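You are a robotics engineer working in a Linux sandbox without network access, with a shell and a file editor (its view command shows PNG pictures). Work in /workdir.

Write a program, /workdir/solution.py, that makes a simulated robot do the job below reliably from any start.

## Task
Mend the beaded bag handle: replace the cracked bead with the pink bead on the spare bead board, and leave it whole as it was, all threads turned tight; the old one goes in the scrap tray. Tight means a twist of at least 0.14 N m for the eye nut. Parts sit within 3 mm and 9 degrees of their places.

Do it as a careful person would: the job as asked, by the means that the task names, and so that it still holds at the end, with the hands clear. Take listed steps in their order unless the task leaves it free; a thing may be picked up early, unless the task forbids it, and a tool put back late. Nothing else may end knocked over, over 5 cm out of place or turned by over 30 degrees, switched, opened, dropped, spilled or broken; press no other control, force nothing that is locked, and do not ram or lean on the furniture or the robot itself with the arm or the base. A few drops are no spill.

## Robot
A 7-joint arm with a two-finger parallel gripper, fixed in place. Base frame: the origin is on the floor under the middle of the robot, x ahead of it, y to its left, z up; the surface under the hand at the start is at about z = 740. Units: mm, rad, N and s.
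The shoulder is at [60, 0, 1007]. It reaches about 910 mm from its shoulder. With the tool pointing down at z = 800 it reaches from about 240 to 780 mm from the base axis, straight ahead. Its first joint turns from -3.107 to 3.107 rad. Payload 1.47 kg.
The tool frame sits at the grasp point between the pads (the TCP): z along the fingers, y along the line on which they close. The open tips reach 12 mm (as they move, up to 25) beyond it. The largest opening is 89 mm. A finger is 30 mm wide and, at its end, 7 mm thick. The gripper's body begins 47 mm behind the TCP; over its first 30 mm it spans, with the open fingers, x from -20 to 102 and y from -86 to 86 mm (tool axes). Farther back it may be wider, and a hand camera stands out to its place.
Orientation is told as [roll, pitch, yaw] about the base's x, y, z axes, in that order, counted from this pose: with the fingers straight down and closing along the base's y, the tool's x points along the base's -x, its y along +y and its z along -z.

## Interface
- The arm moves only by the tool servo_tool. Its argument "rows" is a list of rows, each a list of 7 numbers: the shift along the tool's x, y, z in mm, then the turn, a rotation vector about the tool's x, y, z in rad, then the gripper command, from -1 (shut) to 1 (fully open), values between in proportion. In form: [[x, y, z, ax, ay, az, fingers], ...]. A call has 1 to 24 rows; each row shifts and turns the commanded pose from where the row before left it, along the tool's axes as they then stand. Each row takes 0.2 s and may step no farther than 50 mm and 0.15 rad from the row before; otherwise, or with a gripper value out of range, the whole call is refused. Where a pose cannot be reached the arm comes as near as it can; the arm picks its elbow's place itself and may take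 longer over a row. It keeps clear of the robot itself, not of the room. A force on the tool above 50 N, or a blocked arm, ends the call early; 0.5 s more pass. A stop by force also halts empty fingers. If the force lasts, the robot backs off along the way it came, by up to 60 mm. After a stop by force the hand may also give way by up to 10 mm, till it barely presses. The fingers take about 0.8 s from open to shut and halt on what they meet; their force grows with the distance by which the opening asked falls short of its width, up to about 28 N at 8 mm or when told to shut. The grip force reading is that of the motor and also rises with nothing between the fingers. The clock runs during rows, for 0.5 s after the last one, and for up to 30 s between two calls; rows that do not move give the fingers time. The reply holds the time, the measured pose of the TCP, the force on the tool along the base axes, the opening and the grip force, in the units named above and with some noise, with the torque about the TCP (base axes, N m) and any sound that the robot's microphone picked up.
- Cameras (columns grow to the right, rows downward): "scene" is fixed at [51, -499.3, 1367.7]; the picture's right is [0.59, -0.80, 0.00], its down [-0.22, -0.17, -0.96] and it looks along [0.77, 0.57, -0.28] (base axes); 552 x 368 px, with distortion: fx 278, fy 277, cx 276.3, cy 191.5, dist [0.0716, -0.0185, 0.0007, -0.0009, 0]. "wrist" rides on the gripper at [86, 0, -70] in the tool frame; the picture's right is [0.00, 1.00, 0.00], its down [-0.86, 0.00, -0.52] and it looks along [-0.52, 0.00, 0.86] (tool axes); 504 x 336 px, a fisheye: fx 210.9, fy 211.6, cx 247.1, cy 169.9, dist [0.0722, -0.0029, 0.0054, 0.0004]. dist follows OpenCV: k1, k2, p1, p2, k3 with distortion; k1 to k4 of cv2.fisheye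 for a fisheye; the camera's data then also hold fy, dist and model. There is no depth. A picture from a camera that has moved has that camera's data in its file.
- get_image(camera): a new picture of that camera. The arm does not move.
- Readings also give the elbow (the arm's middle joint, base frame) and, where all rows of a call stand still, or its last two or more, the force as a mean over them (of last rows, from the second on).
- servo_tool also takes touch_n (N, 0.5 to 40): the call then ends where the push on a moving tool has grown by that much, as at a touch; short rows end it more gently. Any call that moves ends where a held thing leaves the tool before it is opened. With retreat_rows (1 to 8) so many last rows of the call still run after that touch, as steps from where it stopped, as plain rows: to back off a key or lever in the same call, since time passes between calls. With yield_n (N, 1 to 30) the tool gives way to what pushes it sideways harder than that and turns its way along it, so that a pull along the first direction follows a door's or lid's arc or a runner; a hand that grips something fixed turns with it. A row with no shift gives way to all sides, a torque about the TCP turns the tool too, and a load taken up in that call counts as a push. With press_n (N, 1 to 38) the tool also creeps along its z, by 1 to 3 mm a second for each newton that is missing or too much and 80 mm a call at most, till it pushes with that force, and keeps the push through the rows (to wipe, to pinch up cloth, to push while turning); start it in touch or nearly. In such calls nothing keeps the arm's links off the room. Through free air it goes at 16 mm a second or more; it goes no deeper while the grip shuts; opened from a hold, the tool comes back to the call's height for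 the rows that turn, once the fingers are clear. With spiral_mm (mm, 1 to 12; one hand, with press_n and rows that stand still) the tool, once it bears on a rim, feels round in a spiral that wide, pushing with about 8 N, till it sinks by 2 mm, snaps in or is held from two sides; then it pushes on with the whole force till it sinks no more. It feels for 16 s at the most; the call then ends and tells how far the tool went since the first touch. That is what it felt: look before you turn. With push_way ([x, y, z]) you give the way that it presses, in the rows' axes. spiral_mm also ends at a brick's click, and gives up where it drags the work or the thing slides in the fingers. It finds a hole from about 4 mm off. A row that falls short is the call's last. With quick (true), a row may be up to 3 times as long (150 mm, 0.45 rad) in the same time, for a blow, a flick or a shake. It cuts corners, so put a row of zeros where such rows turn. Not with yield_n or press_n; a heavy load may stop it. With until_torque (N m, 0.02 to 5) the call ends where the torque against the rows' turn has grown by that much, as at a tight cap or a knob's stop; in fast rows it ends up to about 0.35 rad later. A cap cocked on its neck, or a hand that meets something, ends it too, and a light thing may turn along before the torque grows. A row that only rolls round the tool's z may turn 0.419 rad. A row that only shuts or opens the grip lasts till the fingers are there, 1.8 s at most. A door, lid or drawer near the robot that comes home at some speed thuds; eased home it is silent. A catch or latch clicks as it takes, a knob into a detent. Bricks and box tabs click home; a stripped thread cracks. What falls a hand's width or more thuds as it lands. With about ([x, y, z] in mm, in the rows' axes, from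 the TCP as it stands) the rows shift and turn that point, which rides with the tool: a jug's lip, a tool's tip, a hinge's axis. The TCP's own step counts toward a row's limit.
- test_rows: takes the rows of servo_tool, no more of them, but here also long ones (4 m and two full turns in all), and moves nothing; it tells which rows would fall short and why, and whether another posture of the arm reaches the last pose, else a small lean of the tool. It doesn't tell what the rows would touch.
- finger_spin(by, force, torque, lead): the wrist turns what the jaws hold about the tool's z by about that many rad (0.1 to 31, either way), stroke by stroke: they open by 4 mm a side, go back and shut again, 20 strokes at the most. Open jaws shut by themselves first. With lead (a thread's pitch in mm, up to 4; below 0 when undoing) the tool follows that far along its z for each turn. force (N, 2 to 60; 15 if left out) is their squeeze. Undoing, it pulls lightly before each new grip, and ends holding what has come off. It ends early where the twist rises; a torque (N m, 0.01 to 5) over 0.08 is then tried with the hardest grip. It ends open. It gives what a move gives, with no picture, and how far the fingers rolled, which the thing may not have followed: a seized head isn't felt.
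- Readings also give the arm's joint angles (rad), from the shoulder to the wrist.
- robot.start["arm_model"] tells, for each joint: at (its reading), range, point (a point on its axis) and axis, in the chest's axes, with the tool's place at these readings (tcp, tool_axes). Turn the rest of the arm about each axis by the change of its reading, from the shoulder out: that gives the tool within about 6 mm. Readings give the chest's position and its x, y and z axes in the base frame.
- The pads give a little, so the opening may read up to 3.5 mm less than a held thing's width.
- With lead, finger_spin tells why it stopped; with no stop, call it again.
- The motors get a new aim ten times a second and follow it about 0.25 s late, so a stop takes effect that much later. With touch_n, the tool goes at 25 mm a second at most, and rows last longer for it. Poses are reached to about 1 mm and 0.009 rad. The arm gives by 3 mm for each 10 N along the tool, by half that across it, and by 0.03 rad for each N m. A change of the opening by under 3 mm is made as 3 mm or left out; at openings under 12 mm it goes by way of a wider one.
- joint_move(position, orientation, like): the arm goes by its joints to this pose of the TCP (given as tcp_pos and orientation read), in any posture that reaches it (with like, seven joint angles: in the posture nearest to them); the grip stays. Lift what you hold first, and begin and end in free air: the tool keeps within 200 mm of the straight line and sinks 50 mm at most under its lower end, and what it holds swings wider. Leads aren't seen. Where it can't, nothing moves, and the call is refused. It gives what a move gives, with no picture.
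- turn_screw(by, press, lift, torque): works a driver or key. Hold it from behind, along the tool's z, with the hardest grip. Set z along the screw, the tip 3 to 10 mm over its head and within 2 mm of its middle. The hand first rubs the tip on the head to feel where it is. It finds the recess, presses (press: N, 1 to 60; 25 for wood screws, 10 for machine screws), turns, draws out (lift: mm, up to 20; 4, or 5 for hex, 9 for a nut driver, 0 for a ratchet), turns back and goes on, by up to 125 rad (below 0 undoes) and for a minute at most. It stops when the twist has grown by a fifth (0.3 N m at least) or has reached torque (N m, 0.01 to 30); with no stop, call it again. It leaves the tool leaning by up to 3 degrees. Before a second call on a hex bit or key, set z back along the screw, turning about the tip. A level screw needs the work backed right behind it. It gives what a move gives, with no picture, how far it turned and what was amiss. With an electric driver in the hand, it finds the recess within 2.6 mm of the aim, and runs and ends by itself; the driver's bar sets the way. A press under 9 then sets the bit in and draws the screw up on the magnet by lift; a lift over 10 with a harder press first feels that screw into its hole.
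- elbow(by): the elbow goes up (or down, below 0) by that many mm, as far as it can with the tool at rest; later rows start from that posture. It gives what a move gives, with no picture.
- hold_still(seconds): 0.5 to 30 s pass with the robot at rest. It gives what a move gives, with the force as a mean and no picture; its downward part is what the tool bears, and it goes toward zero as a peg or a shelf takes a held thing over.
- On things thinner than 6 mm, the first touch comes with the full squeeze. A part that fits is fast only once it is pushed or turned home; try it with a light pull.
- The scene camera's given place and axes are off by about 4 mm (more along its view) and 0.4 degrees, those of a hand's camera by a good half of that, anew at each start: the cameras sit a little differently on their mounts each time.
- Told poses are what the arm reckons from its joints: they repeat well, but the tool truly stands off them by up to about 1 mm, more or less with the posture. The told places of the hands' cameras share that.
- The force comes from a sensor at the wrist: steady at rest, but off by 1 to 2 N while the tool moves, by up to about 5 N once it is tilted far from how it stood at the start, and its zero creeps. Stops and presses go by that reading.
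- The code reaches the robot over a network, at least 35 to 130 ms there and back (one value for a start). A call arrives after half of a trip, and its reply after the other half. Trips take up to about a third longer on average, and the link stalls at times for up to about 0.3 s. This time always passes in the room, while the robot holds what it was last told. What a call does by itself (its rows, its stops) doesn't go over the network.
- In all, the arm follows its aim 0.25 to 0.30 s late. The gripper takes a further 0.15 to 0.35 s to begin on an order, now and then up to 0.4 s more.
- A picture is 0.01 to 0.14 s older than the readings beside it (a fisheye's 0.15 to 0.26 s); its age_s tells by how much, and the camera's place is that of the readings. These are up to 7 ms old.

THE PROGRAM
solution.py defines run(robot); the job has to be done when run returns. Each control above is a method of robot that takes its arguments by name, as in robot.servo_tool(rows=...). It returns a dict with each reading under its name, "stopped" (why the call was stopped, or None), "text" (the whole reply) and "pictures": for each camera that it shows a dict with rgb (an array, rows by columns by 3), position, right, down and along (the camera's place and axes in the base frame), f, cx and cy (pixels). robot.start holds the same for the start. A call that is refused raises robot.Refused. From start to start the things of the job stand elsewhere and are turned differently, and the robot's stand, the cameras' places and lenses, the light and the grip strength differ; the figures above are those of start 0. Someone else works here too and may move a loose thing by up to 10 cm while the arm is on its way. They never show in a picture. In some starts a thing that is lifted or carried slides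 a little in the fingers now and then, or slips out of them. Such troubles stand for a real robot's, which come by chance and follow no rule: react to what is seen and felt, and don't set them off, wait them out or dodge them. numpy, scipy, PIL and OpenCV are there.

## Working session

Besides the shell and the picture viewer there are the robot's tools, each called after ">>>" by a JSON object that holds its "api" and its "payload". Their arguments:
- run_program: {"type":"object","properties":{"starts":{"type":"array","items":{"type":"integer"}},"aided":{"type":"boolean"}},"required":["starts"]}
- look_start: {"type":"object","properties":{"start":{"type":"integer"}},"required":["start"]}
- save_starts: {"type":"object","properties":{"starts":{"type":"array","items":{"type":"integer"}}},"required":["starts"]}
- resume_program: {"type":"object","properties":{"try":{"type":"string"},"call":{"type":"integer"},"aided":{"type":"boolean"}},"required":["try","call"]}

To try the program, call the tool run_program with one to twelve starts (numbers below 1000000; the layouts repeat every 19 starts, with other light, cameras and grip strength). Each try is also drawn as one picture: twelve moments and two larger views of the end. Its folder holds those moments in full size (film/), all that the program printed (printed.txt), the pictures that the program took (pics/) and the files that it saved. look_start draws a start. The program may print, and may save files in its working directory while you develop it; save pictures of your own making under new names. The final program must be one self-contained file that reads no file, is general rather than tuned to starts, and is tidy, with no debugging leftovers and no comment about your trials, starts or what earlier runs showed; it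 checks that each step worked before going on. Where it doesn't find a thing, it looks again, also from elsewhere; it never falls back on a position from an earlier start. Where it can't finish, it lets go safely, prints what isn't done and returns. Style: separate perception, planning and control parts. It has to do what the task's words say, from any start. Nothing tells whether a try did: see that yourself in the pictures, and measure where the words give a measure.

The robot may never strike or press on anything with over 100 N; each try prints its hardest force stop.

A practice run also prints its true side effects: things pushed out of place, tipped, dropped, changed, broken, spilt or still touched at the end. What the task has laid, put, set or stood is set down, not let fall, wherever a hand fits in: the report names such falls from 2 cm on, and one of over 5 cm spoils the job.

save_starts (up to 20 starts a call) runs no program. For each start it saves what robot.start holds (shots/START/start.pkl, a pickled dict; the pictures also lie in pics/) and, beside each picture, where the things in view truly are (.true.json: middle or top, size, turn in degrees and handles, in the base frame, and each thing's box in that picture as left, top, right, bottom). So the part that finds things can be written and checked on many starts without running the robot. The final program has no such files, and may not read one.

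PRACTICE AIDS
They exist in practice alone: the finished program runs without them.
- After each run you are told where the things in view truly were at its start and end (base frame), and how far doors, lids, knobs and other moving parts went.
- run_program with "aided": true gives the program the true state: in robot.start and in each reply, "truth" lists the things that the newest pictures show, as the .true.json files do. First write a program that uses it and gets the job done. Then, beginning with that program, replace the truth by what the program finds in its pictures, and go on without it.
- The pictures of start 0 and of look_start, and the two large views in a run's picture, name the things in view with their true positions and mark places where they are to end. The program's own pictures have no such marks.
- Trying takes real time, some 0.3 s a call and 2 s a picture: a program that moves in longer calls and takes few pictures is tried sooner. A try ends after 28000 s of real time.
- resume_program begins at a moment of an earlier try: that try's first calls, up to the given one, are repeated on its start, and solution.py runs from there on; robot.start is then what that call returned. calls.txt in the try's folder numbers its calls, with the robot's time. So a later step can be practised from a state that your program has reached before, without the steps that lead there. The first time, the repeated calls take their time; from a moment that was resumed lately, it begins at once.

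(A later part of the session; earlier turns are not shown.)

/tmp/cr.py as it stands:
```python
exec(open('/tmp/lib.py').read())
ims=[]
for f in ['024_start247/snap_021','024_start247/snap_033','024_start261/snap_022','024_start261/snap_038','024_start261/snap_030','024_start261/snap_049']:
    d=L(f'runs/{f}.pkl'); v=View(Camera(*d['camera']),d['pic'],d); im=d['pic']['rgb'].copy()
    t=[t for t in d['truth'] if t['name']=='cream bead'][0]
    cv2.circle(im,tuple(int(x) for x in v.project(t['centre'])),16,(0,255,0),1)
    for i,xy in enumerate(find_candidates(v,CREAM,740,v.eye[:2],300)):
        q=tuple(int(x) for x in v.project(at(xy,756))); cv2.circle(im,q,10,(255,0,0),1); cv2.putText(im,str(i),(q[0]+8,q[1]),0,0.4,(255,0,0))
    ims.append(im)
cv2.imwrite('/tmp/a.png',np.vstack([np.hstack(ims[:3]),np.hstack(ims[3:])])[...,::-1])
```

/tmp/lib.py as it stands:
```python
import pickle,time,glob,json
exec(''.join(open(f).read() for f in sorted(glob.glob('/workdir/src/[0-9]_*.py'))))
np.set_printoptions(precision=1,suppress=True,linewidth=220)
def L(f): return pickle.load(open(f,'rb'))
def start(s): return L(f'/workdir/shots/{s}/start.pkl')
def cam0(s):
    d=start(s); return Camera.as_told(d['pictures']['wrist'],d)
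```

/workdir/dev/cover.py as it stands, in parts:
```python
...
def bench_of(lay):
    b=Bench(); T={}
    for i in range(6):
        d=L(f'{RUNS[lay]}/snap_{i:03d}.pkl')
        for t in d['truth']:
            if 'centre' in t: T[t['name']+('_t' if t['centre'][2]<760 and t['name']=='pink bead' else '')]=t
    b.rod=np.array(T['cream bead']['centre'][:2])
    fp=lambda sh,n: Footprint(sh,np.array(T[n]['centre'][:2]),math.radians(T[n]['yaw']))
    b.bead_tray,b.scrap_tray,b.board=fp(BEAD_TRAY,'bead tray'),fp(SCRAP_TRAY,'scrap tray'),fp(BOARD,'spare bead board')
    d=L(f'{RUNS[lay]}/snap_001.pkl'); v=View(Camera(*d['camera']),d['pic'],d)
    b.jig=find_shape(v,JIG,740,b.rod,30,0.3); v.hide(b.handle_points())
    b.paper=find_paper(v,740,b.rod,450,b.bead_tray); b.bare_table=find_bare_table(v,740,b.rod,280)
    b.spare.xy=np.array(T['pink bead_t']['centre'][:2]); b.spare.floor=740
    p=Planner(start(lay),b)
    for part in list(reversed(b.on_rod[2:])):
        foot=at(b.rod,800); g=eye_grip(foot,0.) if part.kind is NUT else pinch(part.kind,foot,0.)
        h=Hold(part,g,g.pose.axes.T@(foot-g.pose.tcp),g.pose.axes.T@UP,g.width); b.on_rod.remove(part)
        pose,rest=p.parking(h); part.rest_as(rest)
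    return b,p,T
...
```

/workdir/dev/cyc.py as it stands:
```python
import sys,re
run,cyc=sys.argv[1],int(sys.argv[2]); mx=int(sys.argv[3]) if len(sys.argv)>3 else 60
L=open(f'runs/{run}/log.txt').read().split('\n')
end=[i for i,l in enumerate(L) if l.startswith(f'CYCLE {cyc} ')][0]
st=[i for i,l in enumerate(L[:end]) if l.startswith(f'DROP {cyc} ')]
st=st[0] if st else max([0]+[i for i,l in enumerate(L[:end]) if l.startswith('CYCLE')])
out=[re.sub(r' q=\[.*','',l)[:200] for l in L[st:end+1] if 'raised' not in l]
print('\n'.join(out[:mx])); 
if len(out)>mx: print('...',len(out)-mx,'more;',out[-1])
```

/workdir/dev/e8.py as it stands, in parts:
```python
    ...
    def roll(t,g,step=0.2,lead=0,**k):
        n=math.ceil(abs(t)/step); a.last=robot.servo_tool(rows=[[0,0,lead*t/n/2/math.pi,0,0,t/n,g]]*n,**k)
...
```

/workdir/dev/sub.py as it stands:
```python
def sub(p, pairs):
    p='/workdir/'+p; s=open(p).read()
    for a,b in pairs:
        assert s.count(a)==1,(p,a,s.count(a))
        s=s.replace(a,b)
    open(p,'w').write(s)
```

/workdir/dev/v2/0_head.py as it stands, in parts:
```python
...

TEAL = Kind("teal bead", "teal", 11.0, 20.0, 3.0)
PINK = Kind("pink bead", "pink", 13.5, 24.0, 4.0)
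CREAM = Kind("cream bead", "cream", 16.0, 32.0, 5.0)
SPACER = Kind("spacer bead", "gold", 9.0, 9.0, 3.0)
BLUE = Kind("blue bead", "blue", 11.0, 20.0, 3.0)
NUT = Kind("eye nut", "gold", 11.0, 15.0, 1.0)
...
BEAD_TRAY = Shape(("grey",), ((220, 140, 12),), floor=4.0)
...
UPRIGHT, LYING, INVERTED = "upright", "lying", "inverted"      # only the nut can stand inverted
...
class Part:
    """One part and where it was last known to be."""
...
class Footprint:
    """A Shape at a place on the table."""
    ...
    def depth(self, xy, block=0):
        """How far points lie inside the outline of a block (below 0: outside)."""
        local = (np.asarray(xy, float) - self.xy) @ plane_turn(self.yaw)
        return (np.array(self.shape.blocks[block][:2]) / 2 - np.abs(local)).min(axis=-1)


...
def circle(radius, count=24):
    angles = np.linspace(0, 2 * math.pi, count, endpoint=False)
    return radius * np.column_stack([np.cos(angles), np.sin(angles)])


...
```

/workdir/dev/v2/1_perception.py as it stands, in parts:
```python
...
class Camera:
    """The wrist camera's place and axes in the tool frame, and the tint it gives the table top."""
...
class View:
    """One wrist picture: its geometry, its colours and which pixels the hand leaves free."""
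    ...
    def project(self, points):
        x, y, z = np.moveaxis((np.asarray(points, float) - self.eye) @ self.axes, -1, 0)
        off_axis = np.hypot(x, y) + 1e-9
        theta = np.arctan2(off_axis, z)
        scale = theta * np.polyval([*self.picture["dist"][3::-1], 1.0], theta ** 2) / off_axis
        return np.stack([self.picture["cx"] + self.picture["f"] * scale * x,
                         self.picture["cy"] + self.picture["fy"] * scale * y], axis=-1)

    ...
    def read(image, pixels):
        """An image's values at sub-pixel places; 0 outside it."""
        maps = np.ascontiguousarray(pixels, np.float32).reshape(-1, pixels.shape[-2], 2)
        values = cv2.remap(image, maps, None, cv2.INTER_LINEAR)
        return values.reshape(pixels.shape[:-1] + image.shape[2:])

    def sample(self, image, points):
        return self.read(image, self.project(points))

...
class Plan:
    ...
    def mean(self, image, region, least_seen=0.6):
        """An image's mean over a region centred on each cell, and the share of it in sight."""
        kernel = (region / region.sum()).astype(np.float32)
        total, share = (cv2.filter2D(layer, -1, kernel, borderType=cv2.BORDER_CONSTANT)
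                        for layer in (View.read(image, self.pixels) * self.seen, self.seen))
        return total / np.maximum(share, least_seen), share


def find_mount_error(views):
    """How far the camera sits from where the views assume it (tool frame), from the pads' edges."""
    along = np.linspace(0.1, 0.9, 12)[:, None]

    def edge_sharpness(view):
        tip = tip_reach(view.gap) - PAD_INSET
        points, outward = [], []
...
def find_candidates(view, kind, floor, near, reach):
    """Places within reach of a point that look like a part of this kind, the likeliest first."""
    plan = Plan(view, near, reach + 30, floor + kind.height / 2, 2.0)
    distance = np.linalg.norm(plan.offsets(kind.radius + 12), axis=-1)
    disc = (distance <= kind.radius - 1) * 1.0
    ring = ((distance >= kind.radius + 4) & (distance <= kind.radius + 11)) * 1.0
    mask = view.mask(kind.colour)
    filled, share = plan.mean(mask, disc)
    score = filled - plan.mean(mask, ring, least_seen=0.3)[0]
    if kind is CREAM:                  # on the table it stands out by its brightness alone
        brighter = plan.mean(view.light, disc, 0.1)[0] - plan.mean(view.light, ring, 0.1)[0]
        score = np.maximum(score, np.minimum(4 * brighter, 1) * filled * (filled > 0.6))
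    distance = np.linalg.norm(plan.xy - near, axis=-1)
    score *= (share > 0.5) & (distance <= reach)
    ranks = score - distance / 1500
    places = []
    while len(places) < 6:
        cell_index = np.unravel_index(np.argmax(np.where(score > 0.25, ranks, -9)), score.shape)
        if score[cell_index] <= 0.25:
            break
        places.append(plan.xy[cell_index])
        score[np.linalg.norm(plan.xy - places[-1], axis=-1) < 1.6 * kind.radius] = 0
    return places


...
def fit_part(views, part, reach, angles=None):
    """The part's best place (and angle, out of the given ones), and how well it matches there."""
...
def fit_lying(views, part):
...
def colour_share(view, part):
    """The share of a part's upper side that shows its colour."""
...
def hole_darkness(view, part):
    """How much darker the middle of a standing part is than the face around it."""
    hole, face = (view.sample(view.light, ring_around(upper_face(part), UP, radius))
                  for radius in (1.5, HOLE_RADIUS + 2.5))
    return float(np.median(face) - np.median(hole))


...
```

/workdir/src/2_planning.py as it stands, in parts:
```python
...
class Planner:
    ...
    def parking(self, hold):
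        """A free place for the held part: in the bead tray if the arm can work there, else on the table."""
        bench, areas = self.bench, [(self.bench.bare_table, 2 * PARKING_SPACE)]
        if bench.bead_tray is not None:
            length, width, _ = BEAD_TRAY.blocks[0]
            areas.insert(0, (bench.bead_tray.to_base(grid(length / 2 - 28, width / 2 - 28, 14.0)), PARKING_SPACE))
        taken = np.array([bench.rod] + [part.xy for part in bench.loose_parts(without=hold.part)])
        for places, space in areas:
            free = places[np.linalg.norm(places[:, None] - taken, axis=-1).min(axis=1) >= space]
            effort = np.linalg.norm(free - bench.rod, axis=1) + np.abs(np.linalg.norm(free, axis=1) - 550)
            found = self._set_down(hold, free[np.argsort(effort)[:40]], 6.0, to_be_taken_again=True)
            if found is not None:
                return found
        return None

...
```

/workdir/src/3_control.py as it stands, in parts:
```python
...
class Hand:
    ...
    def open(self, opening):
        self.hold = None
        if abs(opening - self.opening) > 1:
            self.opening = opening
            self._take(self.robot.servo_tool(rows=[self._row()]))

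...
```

View /tmp/a.png

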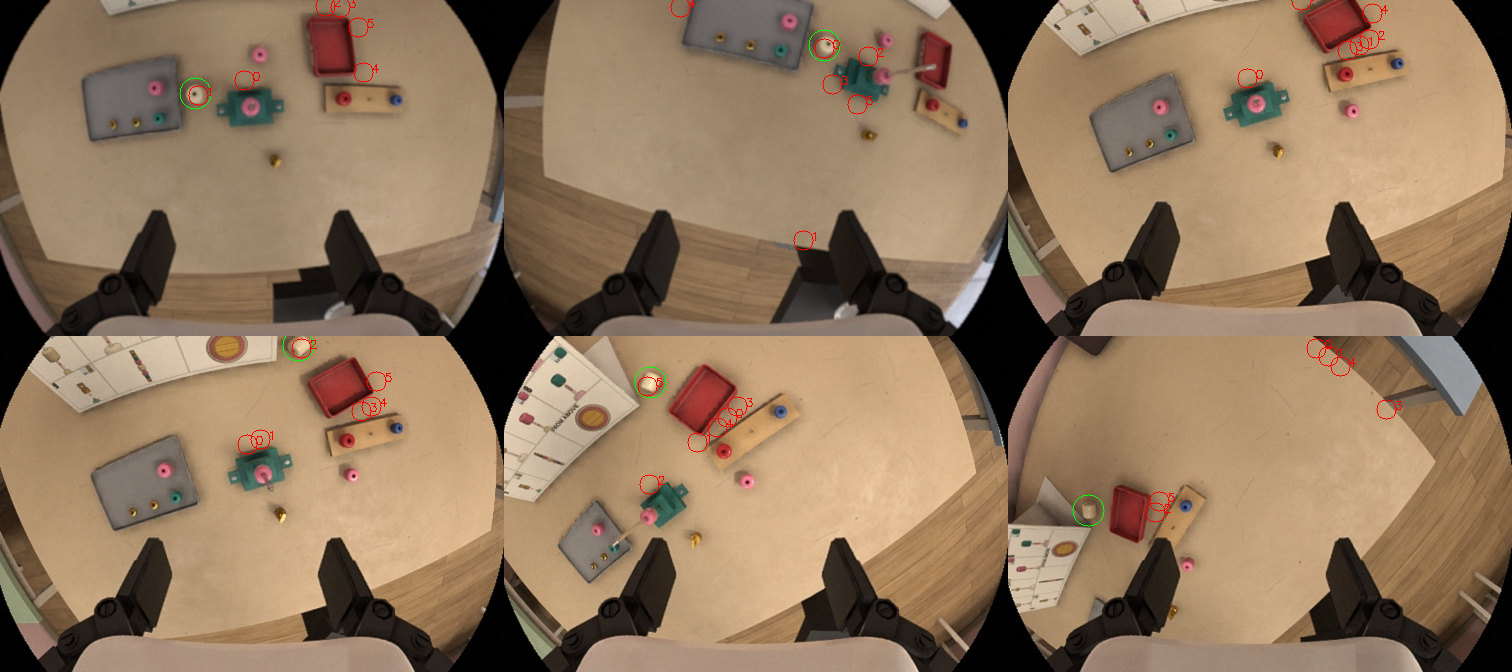

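```bash
cd /workdir; cat > /tmp/ed3.py <<'E'
exec(open('/workdir/dev/sub.py').read())
sub('src/1_perception.py',[
('''    if kind is CREAM:                  # on the table it stands out by its brightness alone
        brighter = plan.mean(view.light, disc, 0.1)[0] - plan.mean(view.light, ring, 0.1)[0]
        score = np.maximum(score, np.minimum(4 * brighter, 1) * filled * (filled > 0.6))
''','''    if kind is CREAM:                  # on the table it stands out by its brightness alone
        table_light = plan.mean(view.light * mask, ring, 0.1)[0] / (plan.mean(mask, ring, 0.1)[0] + 1e-6)
        brighter = plan.mean(view.light, disc, 0.1)[0] - table_light
        score = np.where(around > 0.3, np.minimum(4 * brighter, 1) * filled * (filled > 0.6), score)
'''),
('''    score = filled - plan.mean(mask, ring, least_seen=0.3)[0]
''','''    around, _ = plan.mean(mask, ring, least_seen=0.3)
    score = filled - around
'''),
])
E
python3 /tmp/ed3.py; cat > /tmp/cr2.py <<'E'
exec(open('/tmp/lib.py').read())
import collections
idx=L('/tmp/idx.pkl'); C=collections.defaultdict(collections.Counter); nf=[]
for e in idx:
    T=[t for t in e['truth'] if t['name']=='cream bead' and t['centre'][2]<765]
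    if not T or not e['tag'].startswith(('overview','_inspect')): continue
    t=T[0]; d=L(e['f']); v=View(Camera(*d['camera']),d['pic'],d); c=np.array(t['centre'])
    ov=e['tag'].startswith('overview'); reach=300 if ov else 35
    if np.linalg.norm(c[:2]-v.eye[:2])>reach-5 or v.sample(v.free,c[None])[0]<0.9: continue
    cs=find_candidates(v,CREAM,740,v.eye[:2],reach)
    r=[i for i,xy in enumerate(cs) if np.linalg.norm(xy-c[:2])<14]
    key=('ov' if ov else 'close','table' if c[2]<757.5 else 'tray'); C[key][r[0] if r else None]+=1
    if ov: nf.append(len(cs)-len(r))
    if not r or r[0]>0: print(e['f'][5:],key,r,len(cs),c,t['tilt'])
print(dict(C),np.bincount(nf))
E
python3 /tmp/cr2.py | tail -40
```

```text
024_start247/snap_023.pkl ('close', 'table') [1] 3 [682. 345. 756.] 0
024_start247/snap_025.pkl ('ov', 'table') [4] 6 [682. 345. 756.] 0
024_start247/snap_034.pkl ('close', 'table') [] 2 [682. 345. 756.] 0
024_start247/snap_035.pkl ('close', 'table') [] 2 [682. 345. 756.] 0
024_start252/snap_078.pkl ('ov', 'tray') [1] 6 [580. 449. 759.] 90
{('close', 'tray'): Counter({0: 45}), ('ov', 'tray'): Counter({0: 29, 1: 1}), ('ov', 'table'): Counter({0: 4, 4: 1}), ('close', 'table'): Counter({None: 2, 1: 1})} [ 0  0  1  0  0 34]
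```

```bash
cd /workdir; sed -i "s#for f in \[.*\]:#for f in ['024_start247/snap_021','024_start247/snap_025','024_start247/snap_034','024_start247/snap_023','024_start261/snap_030','024_start261/snap_049']:#" /tmp/cr.py; python3 /tmp/cr.py
```

```text
(no output)
```

View /tmp/a.png

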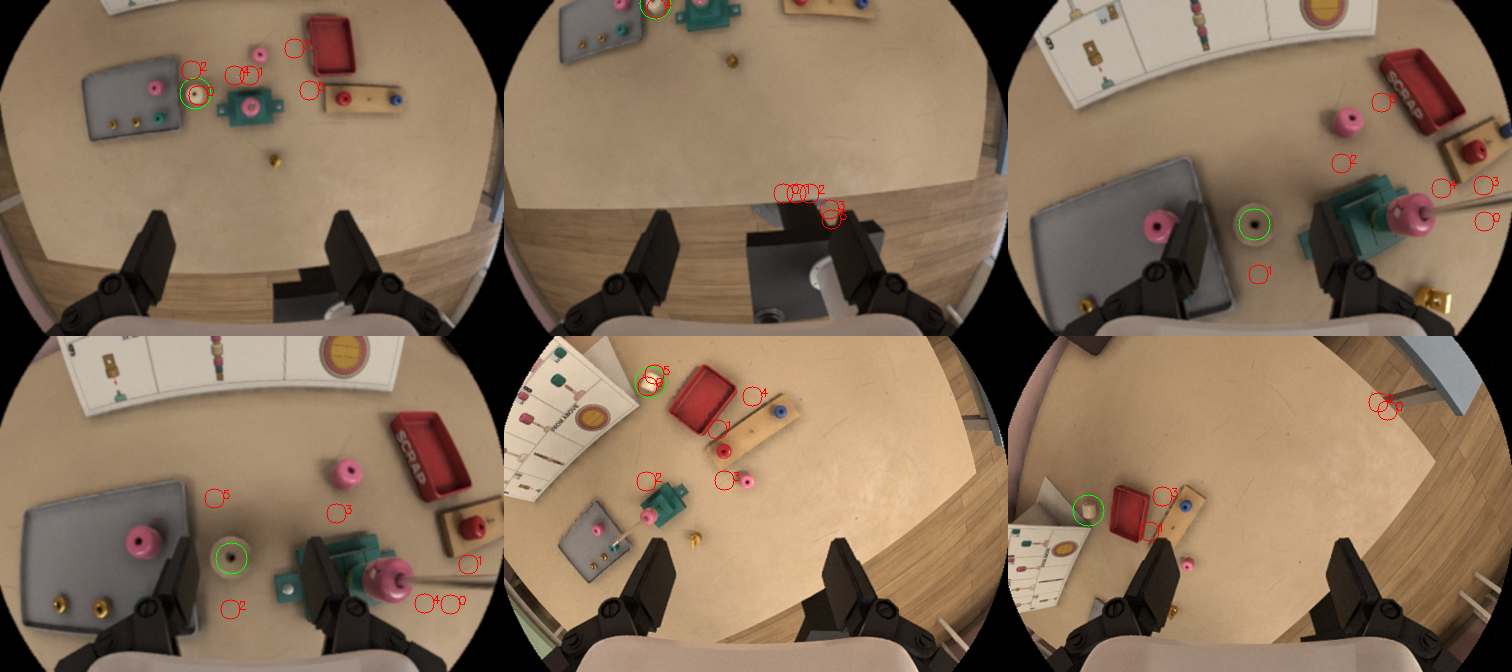

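```bash
cd /workdir; cat > /tmp/ed4.py <<'E'
exec(open('/workdir/dev/sub.py').read())
sub('src/1_perception.py',[
('''    if kind is CREAM:                  # on the table it stands out by its brightness alone
        table_light = plan.mean(view.light * mask, ring, 0.1)[0] / (plan.mean(mask, ring, 0.1)[0] + 1e-6)
        brighter = plan.mean(view.light, disc, 0.1)[0] - table_light
        score = np.where(around > 0.3, np.minimum(4 * brighter, 1) * filled * (filled > 0.6), score)
''','''    if kind is CREAM:                  # on the table it stands out by its rim alone
        score = np.maximum(score, plan.rimmed(view.light, kind.radius) * filled * (filled > 0.6))
'''),
('''    around, _ = plan.mean(mask, ring, least_seen=0.3)
    score = filled - around
''','''    score = filled - plan.mean(mask, ring, least_seen=0.3)[0]
'''),
('''        return total / np.maximum(share, least_seen), share
''','''        return total / np.maximum(share, least_seen), share

    def rimmed(self, image, radius):
        """How clearly an edge in an image runs all around each cell, at about that radius (0 to 1)."""
        steps = cv2.morphologyEx(View.read(image, self.pixels), cv2.MORPH_GRADIENT, np.ones((3, 3))) * self.seen
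        edges = cv2.dilate(np.clip(steps / 0.15 - 0.25, 0, 1), np.ones((3, 3)))
        around = [np.roll(edges, cells, axis=(0, 1)) for cells in np.round(circle(radius / self.cell)).astype(int)]
        return np.percentile(around, 20, axis=0)
'''),
])
E
python3 /tmp/ed4.py; python3 /tmp/cr2.py | tail -20; python3 /tmp/cr.py
```

```text
024_start247/snap_034.pkl ('close', 'table') [2] 4 [682. 345. 756.] 0
024_start247/snap_035.pkl ('close', 'table') [2] 4 [682. 345. 756.] 0
024_start252/snap_061.pkl ('ov', 'tray') [1] 6 [558. 420. 760.] 0
024_start261/snap_030.pkl ('ov', 'table') [1] 6 [ 614. -663.  755.] 90
{('close', 'tray'): Counter({0: 45}), ('ov', 'tray'): Counter({0: 29, 1: 1}), ('ov', 'table'): Counter({0: 4, 1: 1}), ('close', 'table'): Counter({2: 2, 0: 1})} [ 0  0  0  0  0 35]
```

View /tmp/a.png

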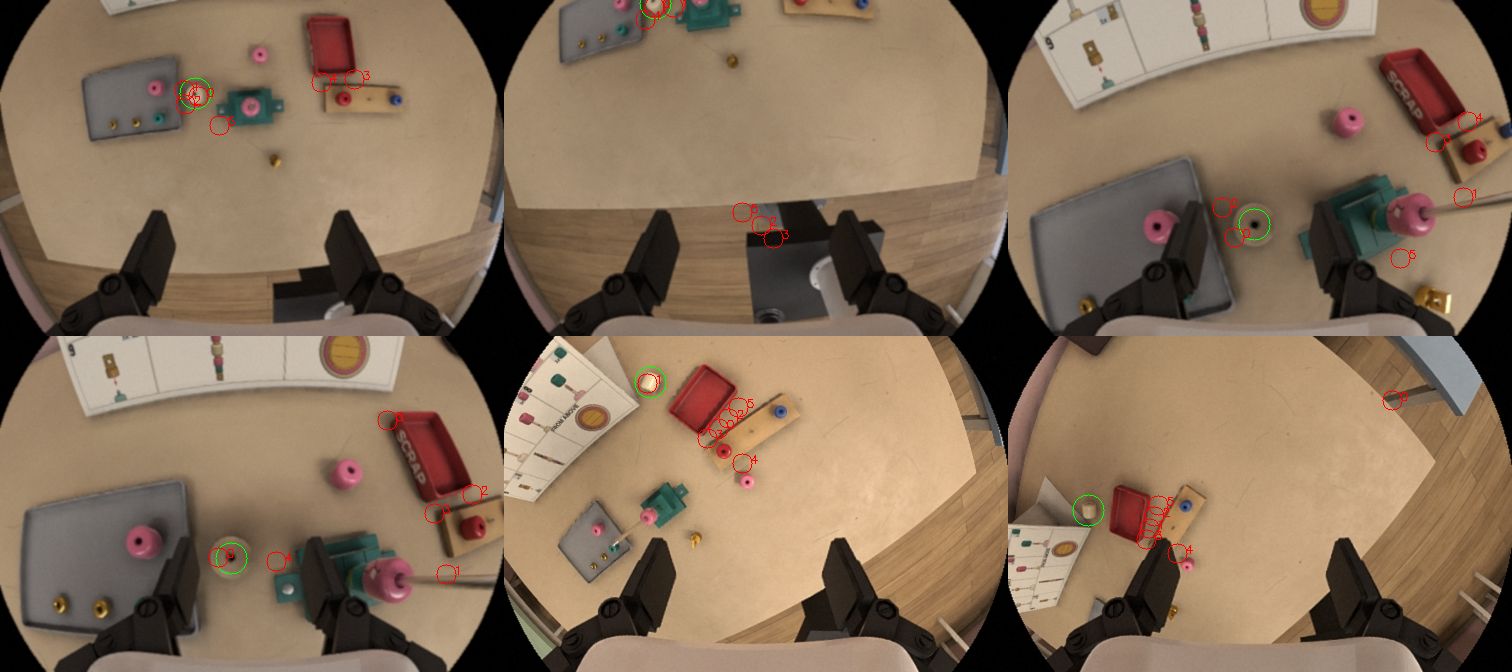

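```bash
cd /workdir; cat > /tmp/cr3.py <<'E'
exec(open('/tmp/lib.py').read())
import collections,sys
idx=L('/tmp/idx.pkl'); R=collections.defaultdict(list)
K={'cream bead':CREAM,'teal bead':TEAL,'spacer bead':SPACER,'eye nut':NUT,'pink bead':PINK}
es=[e for e in idx if e['tag'].startswith('overview') and '024_' in e['f']]
es=es[::3]+[e for e in es if any(x in e['f'] for x in('247/snap_021','247/snap_025','247/snap_033','261/snap_030','261/snap_038','261/snap_049'))]
for e in es:
    d=L(e['f']); v=View(Camera(*d['camera']),d['pic'],d)
    for name in sys.argv[1:]:
        kind=K[name]
        for xy in find_candidates(v,kind,740,v.eye[:2],330):
            T=[t for t in e['truth'] if t['centre'][2]<765 and np.linalg.norm(np.array(t['centre'][:2])-xy)<18 and t['name'].replace('cracked','pink') in K]
            what=T[0]['name'] if T else 'none'
            fl=740
            p=Part(kind,name,xy,fl)
            a,ma=fit_part([v],p,9.0); b,mb=fit_lying([v],p); best=a if ma>mb else b
            R[name,what].append((max(ma,mb),colour_share(v,best),e['f'][9:]))
for k,r in sorted(R.items()):
    m=np.array([x[0] for x in r]); s=np.array([x[1] for x in r]); print(k,len(r),'match',np.round(np.percentile(m,[0,10,50,90,100]),2).tolist(),'share',np.round(np.percentile(s,[0,10,50,90,100]),2).tolist())
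E
(python3 /tmp/cr3.py "cream bead" "pink bead"> /tmp/c1.txt &); python3 /tmp/cr3.py "teal bead" "spacer bead" "eye nut"; sleep 5; cat /tmp/c1.txt
```

```text
('eye nut', 'eye nut') 28 match [1.71, 1.78, 1.9, 2.1, 2.17] share [0.74, 0.8, 0.9, 0.98, 1.0]
('eye nut', 'none') 19 match [1.07, 1.19, 1.38, 1.64, 1.71] share [0.0, 0.0, 0.7, 1.0, 1.0]
('eye nut', 'spacer bead') 44 match [0.89, 1.05, 1.19, 1.39, 1.87] share [0.26, 0.34, 0.52, 0.68, 0.97]
('spacer bead', 'eye nut') 31 match [1.99, 2.27, 2.5, 2.72, 2.86] share [0.88, 0.95, 0.99, 1.0, 1.0]
('spacer bead', 'none') 26 match [1.51, 1.61, 1.81, 2.62, 2.7] share [0.0, 0.0, 0.74, 0.99, 1.0]
('spacer bead', 'spacer bead') 46 match [1.75, 2.13, 2.52, 2.77, 2.82] share [0.17, 0.27, 0.39, 0.64, 0.92]
('teal bead', 'none') 162 match [1.13, 1.28, 1.62, 2.11, 2.51] share [0.0, 0.8, 0.93, 1.0, 1.0]
('teal bead', 'teal bead') 24 match [2.35, 2.54, 2.69, 2.95, 3.01] share [0.95, 0.96, 0.99, 1.0, 1.0]
('cream bead', 'cream bead') 22 match [0.96, 1.24, 1.73, 1.96, 2.11] share [0.62, 0.67, 0.98, 1.0, 1.0]
('cream bead', 'eye nut') 1 match [1.05, 1.05, 1.05, 1.05, 1.05] share [0.37, 0.37, 0.37, 0.37, 0.37]
('cream bead', 'none') 172 match [0.39, 0.68, 1.07, 1.55, 2.03] share [0.0, 0.28, 0.86, 1.0, 1.0]
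('cream bead', 'pink bead') 1 match [0.92, 0.92, 0.92, 0.92, 0.92] share [0.3, 0.3, 0.3, 0.3, 0.3]
('cream bead', 'spacer bead') 1 match [0.76, 0.76, 0.76, 0.76, 0.76] share [0.55, 0.55, 0.55, 0.55, 0.55]
('cream bead', 'teal bead') 1 match [1.13, 1.13, 1.13, 1.13, 1.13] share [0.35, 0.35, 0.35, 0.35, 0.35]
('pink bead', 'none') 30 match [2.02, 2.2, 2.36, 2.69, 2.8] share [0.0, 0.83, 0.94, 1.0, 1.0]
('pink bead', 'pink bead') 55 match [2.23, 2.35, 2.57, 2.74, 2.83] share [0.66, 0.86, 0.92, 0.99, 1.0]
```

```bash
cd /workdir; python3 dev/cyc.py 024_start247 1 60 | grep -v "recognise None" | head -40; cat > /tmp/cr4.py <<'E'
exec(open('/tmp/lib.py').read())
for n in (23,34,35):
    d=L(f'runs/024_start247/snap_{n:03d}.pkl'); v=View(Camera(*d['camera']),d['pic'],d)
    for off in ((0,0),(6,-6),(10,0)):
        p=Part(CREAM,'c',np.array([682.,345])+off,740)
        a,ma=fit_part([v],p,9.0); b,mb=fit_lying([v],p)
        print(n,off,a.xy,round(ma,2),round(hole_darkness(v,a),2),round(colour_share(v,a),2),'|',b.xy,round(mb,2))
E
python3 /tmp/cr4.py
```

```text
DROP 1 cream bead near [665.5 313.2 988.8] t=417.8
  _take STOP None thud
  PRINT setback: the cream bead slipped out of the fingers
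LOOK 20 _pinch_on_rod/look_from/_look2 t=428.4 tcp=[643.3, 253.7, 976.4]
  fit_rod_tip [650.8 250.3] 1.27 | truth teal bead err [0.8 0.3] z 789.0 yaw -88.0 tilt 0
  shut_on False 5.6 of 32.0
LOOK 21 overview/look_from/_look2 t=444.5 tcp=[579.0, 258.4, 1049.6]
  raise_elbow [ 0.8  0.4 -0.3  1.6 -0.8  0.8  1.5] off [ 0.3 -1.4  0.4]
LOOK 22 _inspect/look_from/_look2 t=453.6 tcp=[686.2, 258.7, 953.3]
LOOK 23 _inspect/look_from/_look2 t=459.0 tcp=[665.6, 333.1, 818.8]
LOOK 24 _inspect/look_from/_look2 t=466.4 tcp=[810.8, 124.9, 818.3]
LOOK 25 overview/look_from/_look2 t=474.5 tcp=[392.8, 185.5, 1049.8]
  raise_elbow [ 0.6 -0.4 -0.6  2.4  0.5  1.5 -2.2] off [ 0.4 -0.1  0.3]
LOOK 26 _inspect/look_from/_look2 t=487.6 tcp=[300.5, 130.2, 818.9]
  raise_elbow [ 0.4 -0.4 -0.4  2.5  0.5  1.6 -2.3] off [-0.2  0.1  0.5]
LOOK 27 _inspect/look_from/_look2 t=494.2 tcp=[300.3, 103.9, 818.8]
  raise_elbow [ 0.3 -0.4  0.6  2.4 -0.4  1.6  2.4] off [0.7 0.6 0.3]
LOOK 28 _inspect/look_from/_look2 t=509.2 tcp=[295.7, 92.4, 818.9]
LOOK 29 overview/look_from/_look2 t=517.3 tcp=[630.4, 65.0, 1051.8]
LOOK 30 _inspect/look_from/_look2 t=525.5 tcp=[702.9, 41.7, 818.7]
LOOK 31 _inspect/look_from/_look2 t=532.4 tcp=[681.0, 128.2, 819.8]
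LOOK 32 _inspect/look_from/_look2 t=544.7 tcp=[700.8, 230.0, 863.5]
LOOK 33 overview/look_from/_look2 t=553.3 tcp=[468.7, 427.1, 1049.2]
LOOK 34 _inspect/look_from/_look2 t=560.8 tcp=[669.3, 346.9, 818.3]
  recognise cream bead [683.1 345.1] floor 740 upright -12 | truth cream bead err [1.1 0.1] z 756.0 yaw -92.0 tilt 0
LOOK 35 _inspect/look_from/_look2 t=563.2 tcp=[676.2, 347.6, 818.7]
  recognise cream bead [682.9 344.7] floor 740 upright -12 | truth cream bead err [ 0.9 -0.3] z 756.0 yaw -92.0 tilt 0
  pick swing -0.81 tilt 0.82 ready True
LOOK 36 _take_from_table/_pick/_look2 t=569.2 tcp=[676.6, 347.3, 774.8]
  fit_body cream bead [-0.  -0.2] 1.22
  shut_on True 30.4 of 32.0
  _set_down [704.2 474.3] floor 744 swing -0.81 tilt 0.82 upright
  feel True off [ 0.7 -0.1  6.4] F [1.1, -2.3, 0.7]
  _carry === cream bead deliver t=583.4
CYCLE 1 cream bead ok 182 s
23 (0, 0) [683.  345.2] 0.95 0.83 1.0 | [683.  343.8] 0.34
23 (6, -6) [682.8 345.4] 0.94 0.81 1.0 | [683.1 343.8] 0.35
23 (10, 0) [682.7 345. ] 0.93 0.94 1.0 | [683.1 343.8] 0.35
34 (0, 0) [682.9 345.2] 0.89 1.51 1.0 | [695.1 358.6] 0.39
34 (6, -6) [682.3 345.6] 0.87 1.5 1.0 | [673.7 328.7] 0.32
34 (10, 0) [682.2 345.3] 0.87 1.61 1.0 | [693.7 359.3] 0.42
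35 (0, 0) [682.9 344.7] 0.96 1.66 1.0 | [693.9 359.1] 0.38
35 (6, -6) [682.5 345.1] 0.95 1.6 1.0 | [672.4 329.7] 0.33
35 (10, 0) [682.4 344.8] 0.95 1.46 1.0 | [694.5 359.6] 0.41
```

```bash
cd /workdir; cat > /tmp/cr5.py <<'E'
exec(open('/tmp/lib.py').read())
idx=L('/tmp/idx.pkl'); ims=[]
for e in idx:
    T=[t for t in e['truth'] if t['name']=='cream bead' and t['centre'][2]<757.5]
    if not T or e['tag'].startswith('overview'): continue
    t=T[0]; c=np.array(t['centre'])
    if np.linalg.norm(c[:2]-e['tcp'][:2])>200: continue
    d=L(e['f']); v=View(Camera(*d['camera']),d['pic'],d)
    if v.sample(v.free,c[None])[0]<0.9: continue
    p=Part(CREAM,'c',c[:2],740); a,ma=fit_part([v],p,9.0); b,mb=fit_lying([v],p)
    print(e['f'][5:],c,t['tilt'],int(np.linalg.norm(c[:2]-v.eye[:2])),int(v.eye[2]),'up',round(ma,2),'ly',round(mb,2))
    u,w=v.project(c).astype(int); im=np.pad(d['pic']['rgb'],((50,50),(50,50),(0,0)))[w:w+100,u:u+100]; ims.append(cv2.resize(im,None,fx=2,fy=2,interpolation=cv2.INTER_CUBIC))
ims=ims[:14]; ims+=[ims[0]*0]*(14-len(ims))
cv2.imwrite('/tmp/a.png',np.vstack([np.hstack(ims[:7]),np.hstack(ims[7:])])[...,::-1])
E
python3 /tmp/cr5.py
```

```text
024_start247/snap_023.pkl [682. 345. 756.] 0 13 927 up 0.95 ly 0.34
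024_start247/snap_032.pkl [682. 345. 756.] 0 106 972 up 1.22 ly 0.82
024_start247/snap_034.pkl [682. 345. 756.] 0 2 927 up 0.89 ly 0.39
024_start247/snap_035.pkl [682. 345. 756.] 0 4 927 up 0.96 ly 0.38
024_start247/snap_036.pkl [682. 345. 756.] 0 4 883 up 1.22 ly 0.6
024_start261/snap_024.pkl [ 614. -663.  755.] 90 169 929 up 0.65 ly 0.81
024_start261/snap_025.pkl [ 614. -663.  755.] 90 57 930 up 0.55 ly 0.88
024_start261/snap_031.pkl [ 614. -663.  755.] 90 175 929 up 0.75 ly 0.83
024_start261/snap_032.pkl [ 614. -663.  755.] 90 168 929 up 0.63 ly 0.76
024_start261/snap_033.pkl [ 614. -663.  755.] 90 156 929 up 0.51 ly 0.78
024_start261/snap_040.pkl [ 614. -663.  755.] 90 173 929 up 0.68 ly 0.75
```

View /tmp/a.png

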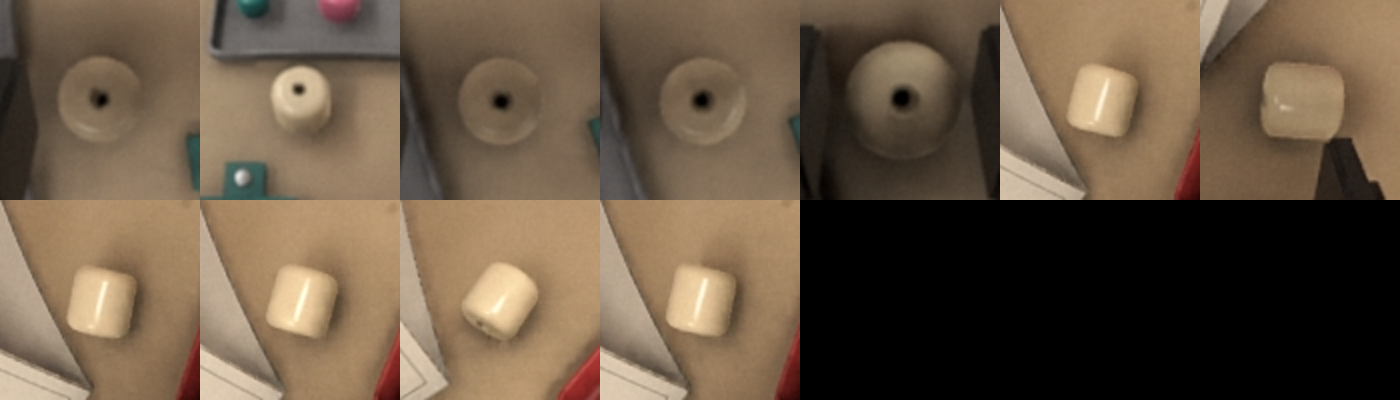

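```bash
cd /workdir; python3 - <<'E'
import re,glob,numpy as np
for pat in ('016','019','020','024'):
  for f in sorted(glob.glob(f'runs/{pat}_*/log.txt')):
    q=np.array([[float(x) for x in m.split()] for m in re.findall(r'q=\[([^\]]*)\]',open(f).read())])
    print(f[5:17],len(q),'max|q|',np.abs(q).max(0),'min q4',q[:,3].min(),'min q6',q[:,5].min(), 'n|q3|>1:',(np.abs(q[:,2])>1).sum())
E
python3 dev/cyc.py 024_start247 12 200 | head -0; grep -A3 "LOOK 147" runs/024_start247/log.txt | head; grep -n "" runs/024_start247/calls.txt | awk '$0 ~ /t=19(0|1)/ || $0 ~ / 19[01][0-9]\./' | head -8 | cut -c1-300
```

```text
016_start191 42 max|q| [1.1 1.2 1.6 2.6 1.8 1.3 2.4] min q4 1.0 min q6 -0.4 n|q3|>1: 2
016_start193 39 max|q| [1.3 1.2 0.7 2.5 1.9 1.3 2.5] min q4 1.0 min q6 0.4 n|q3|>1: 0
016_start195 38 max|q| [0.6 0.9 0.8 2.4 1.7 1.6 2.7] min q4 1.4 min q6 0.5 n|q3|>1: 0
016_start196 37 max|q| [0.7 1.1 0.7 2.5 1.9 1.4 2.5] min q4 1.1 min q6 0.3 n|q3|>1: 0
016_start198 43 max|q| [1.1 1.1 1.7 2.8 1.6 1.6 2.3] min q4 1.0 min q6 -0.3 n|q3|>1: 2
016_start199 41 max|q| [1.3 1.2 1.2 2.6 1.9 1.3 2.5] min q4 0.9 min q6 0.3 n|q3|>1: 2
016_start201 39 max|q| [0.9 1.  0.8 2.5 1.9 1.3 2.5] min q4 1.2 min q6 0.4 n|q3|>1: 0
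016_start204 41 max|q| [1.1 1.  0.4 2.3 2.  1.5 2.5] min q4 0.9 min q6 0.3 n|q3|>1: 0
016_start205 40 max|q| [2.5 1.2 2.7 2.8 1.6 1.2 2.1] min q4 1.3 min q6 -0.3 n|q3|>1: 27
016_start206 41 max|q| [0.7 1.2 1.2 2.6 1.9 1.4 2.5] min q4 1.1 min q6 0.1 n|q3|>1: 3
016_start207 40 max|q| [0.7 1.1 1.1 2.6 1.7 1.6 2.7] min q4 1.3 min q6 0.4 n|q3|>1: 1
016_start208 41 max|q| [2.1 1.3 1.7 2.8 1.8 1.2 2.4] min q4 1.1 min q6 -0.3 n|q3|>1: 8
019_start196 40 max|q| [0.7 1.1 0.7 2.5 1.9 1.4 2.5] min q4 1.1 min q6 0.3 n|q3|>1: 0
019_start204 44 max|q| [1.3 1.2 0.6 2.3 2.  1.5 2.5] min q4 0.9 min q6 0.3 n|q3|>1: 0
019_start215 40 max|q| [0.7 1.1 0.6 2.5 1.9 1.4 2.5] min q4 1.1 min q6 0.3 n|q3|>1: 0
019_start223 40 max|q| [1.1 1.  0.5 2.3 2.  1.5 2.5] min q4 0.9 min q6 0.4 n|q3|>1: 0
020_start228 33 max|q| [0.9 1.2 0.6 2.7 1.9 1.1 2.7] min q4 1.0 min q6 0.4 n|q3|>1: 0
020_start229 43 max|q| [1.4 1.1 1.9 2.6 1.9 1.3 2.7] min q4 1.2 min q6 0.1 n|q3|>1: 2
020_start231 40 max|q| [1.3 1.  1.9 2.5 1.9 1.3 2.8] min q4 1.2 min q6 0.2 n|q3|>1: 2
020_start233 38 max|q| [0.6 0.9 0.6 2.4 1.7 1.6 2.7] min q4 1.5 min q6 0.5 n|q3|>1: 0
020_start237 57 max|q| [1.2 1.1 1.2 2.6 1.9 1.2 2.7] min q4 1.1 min q6 0.4 n|q3|>1: 2
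020_start238 39 max|q| [0.6 1.2 0.5 2.3 1.9 1.5 2.5] min q4 0.9 min q6 0.4 n|q3|>1: 0
020_start240 29 max|q| [2.  1.  2.5 2.6 1.7 1.6 2.7] min q4 1.3 min q6 0.6 n|q3|>1: 2
020_start242 39 max|q| [1.1 1.  0.4 2.3 2.  1.5 2.5] min q4 0.9 min q6 0.4 n|q3|>1: 0
024_start247 156 max|q| [1.2 1.2 0.8 2.6 1.9 1.2 2.9] min q4 0.9 min q6 -0.2 n|q3|>1: 0
024_start252 142 max|q| [3.  1.1 2.7 2.7 1.8 1.9 2.9] min q4 1.0 min q6 0.3 n|q3|>1: 13
024_start259 120 max|q| [1.5 1.  1.3 2.4 1.8 1.9 2.7] min q4 1.2 min q6 -0.2 n|q3|>1: 1
024_start261 192 max|q| [1.4 1.2 1.4 2.8 2.  1.4 2.9] min q4 1.0 min q6 0.1 n|q3|>1: 1
LOOK 147 _inspect/look_from/_look2 t=1898.2 tcp=[646.8, 435.8, 821.1] q=[ 0.9  0.9 -0.2  1.4 -1.   0.6  1.8]
  recognise teal bead [654.  434.7] floor 744 lying 78 | truth teal bead err [-0.  -0.3] z 754.0 yaw 169.0 tilt 90
  pick swing -2.36 tilt -0.44 ready False
  move raised Blocked('the arm fell short of a pose')
1182:1182 1901.1 s servo_tool
1183:1183 1901.9 s servo_tool
1184:1184 1903.7 s servo_tool
1185:1185 1905.3 s servo_tool
1186:1186 1906.4 s hold_still
1187:1187 1906.4 s get_image
1188:1188 1909.2 s servo_tool
1189:1189 1910.0 s servo_toolException ignored on flushing sys.stdout:
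BrokenPipeError: [Errno 32] Broken pipe
```

```bash
cd /workdir; cat > /tmp/gold.py <<'E'
exec(open('/tmp/lib.py').read())
import collections,sys
idx=L('/tmp/idx.pkl'); R=collections.defaultdict(list); seen=set()
def best(view,trial):
    results = [fit_lying([view], trial)]
    for stance in (UPRIGHT, INVERTED) if trial.kind is NUT else (UPRIGHT,):
        standing, match = fit_part([view], replace(trial, stance=stance), 9.0)
        if not(trial.kind is NUT and stance == UPRIGHT): match += float(np.clip(hole_darkness(view, standing) - 0.5, -0.5, 0.3))
        results.append((standing, match))
    return results
for e in idx:
    if not e['tag'].startswith('_inspect'): continue
    for t in e['truth']:
        c=np.array(t['centre'])
        if t['name'] in('eye nut','spacer bead') and c[2]<765 and np.linalg.norm(c[:2]-e['tcp'][:2])<22:
            key=(e['f'][5:17],t['name'],tuple(np.round(c/3)))
            if key in seen: continue
            seen.add(key)
            d=L(e['f']); v=View(Camera(*d['camera']),d['pic'],d); fl=744 if any(u['name']=='bead tray' and Footprint(BEAD_TRAY,np.array(u['centre'][:2]),math.radians(u['yaw'])).depth(c[:2])>0 for u in e['truth']) else 740
            xs=find_candidates(v,SPACER,fl,c[:2],25); xn=find_candidates(v,NUT,fl,c[:2],25)
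            s=best(v,Part(SPACER,'s',xs[0] if xs else c[:2],fl)); n=best(v,Part(NUT,'n',xn[0] if xn else c[:2],fl))
            R[t['name'],int(round(t['tilt']/90))%4].append([m for _,m in s+n])
for k,r in R.items():
    r=np.array(r); print(k,len(r)); 
    dm=r[:,:2].max(1)-r[:,2:].max(1)
    print('  sp lying, sp up, nut lying, nut up, nut inv: median',np.round(np.median(r,0),2).tolist(),' spacer-nut',np.round(np.percentile(dm,[0,10,50,90,100]),2).tolist())
E
timeout 570 python3 /tmp/gold.py
```

```text
('spacer bead', 0) 100
  sp lying, sp up, nut lying, nut up, nut inv: median [1.66, 2.88, 1.12, 0.87, 0.27]  spacer-nut [1.25, 1.6, 1.76, 1.86, 1.98]
('eye nut', 0) 45
  sp lying, sp up, nut lying, nut up, nut inv: median [1.44, 1.14, 1.42, 1.91, 0.57]  spacer-nut [-0.63, -0.56, -0.47, -0.36, -0.29]
('spacer bead', 2) 13
  sp lying, sp up, nut lying, nut up, nut inv: median [1.65, 2.83, 1.12, 0.86, 0.31]  spacer-nut [-0.5, 1.45, 1.67, 1.84, 1.86]
('eye nut', 1) 3
  sp lying, sp up, nut lying, nut up, nut inv: median [1.52, 1.06, 1.55, 1.42, 0.84]  spacer-nut [-0.13, -0.11, -0.03, 0.01, 0.02]
('eye nut', 2) 2
  sp lying, sp up, nut lying, nut up, nut inv: median [1.5, 1.12, 1.4, 1.75, 2.36]  spacer-nut [-0.87, -0.87, -0.86, -0.85, -0.85]
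```

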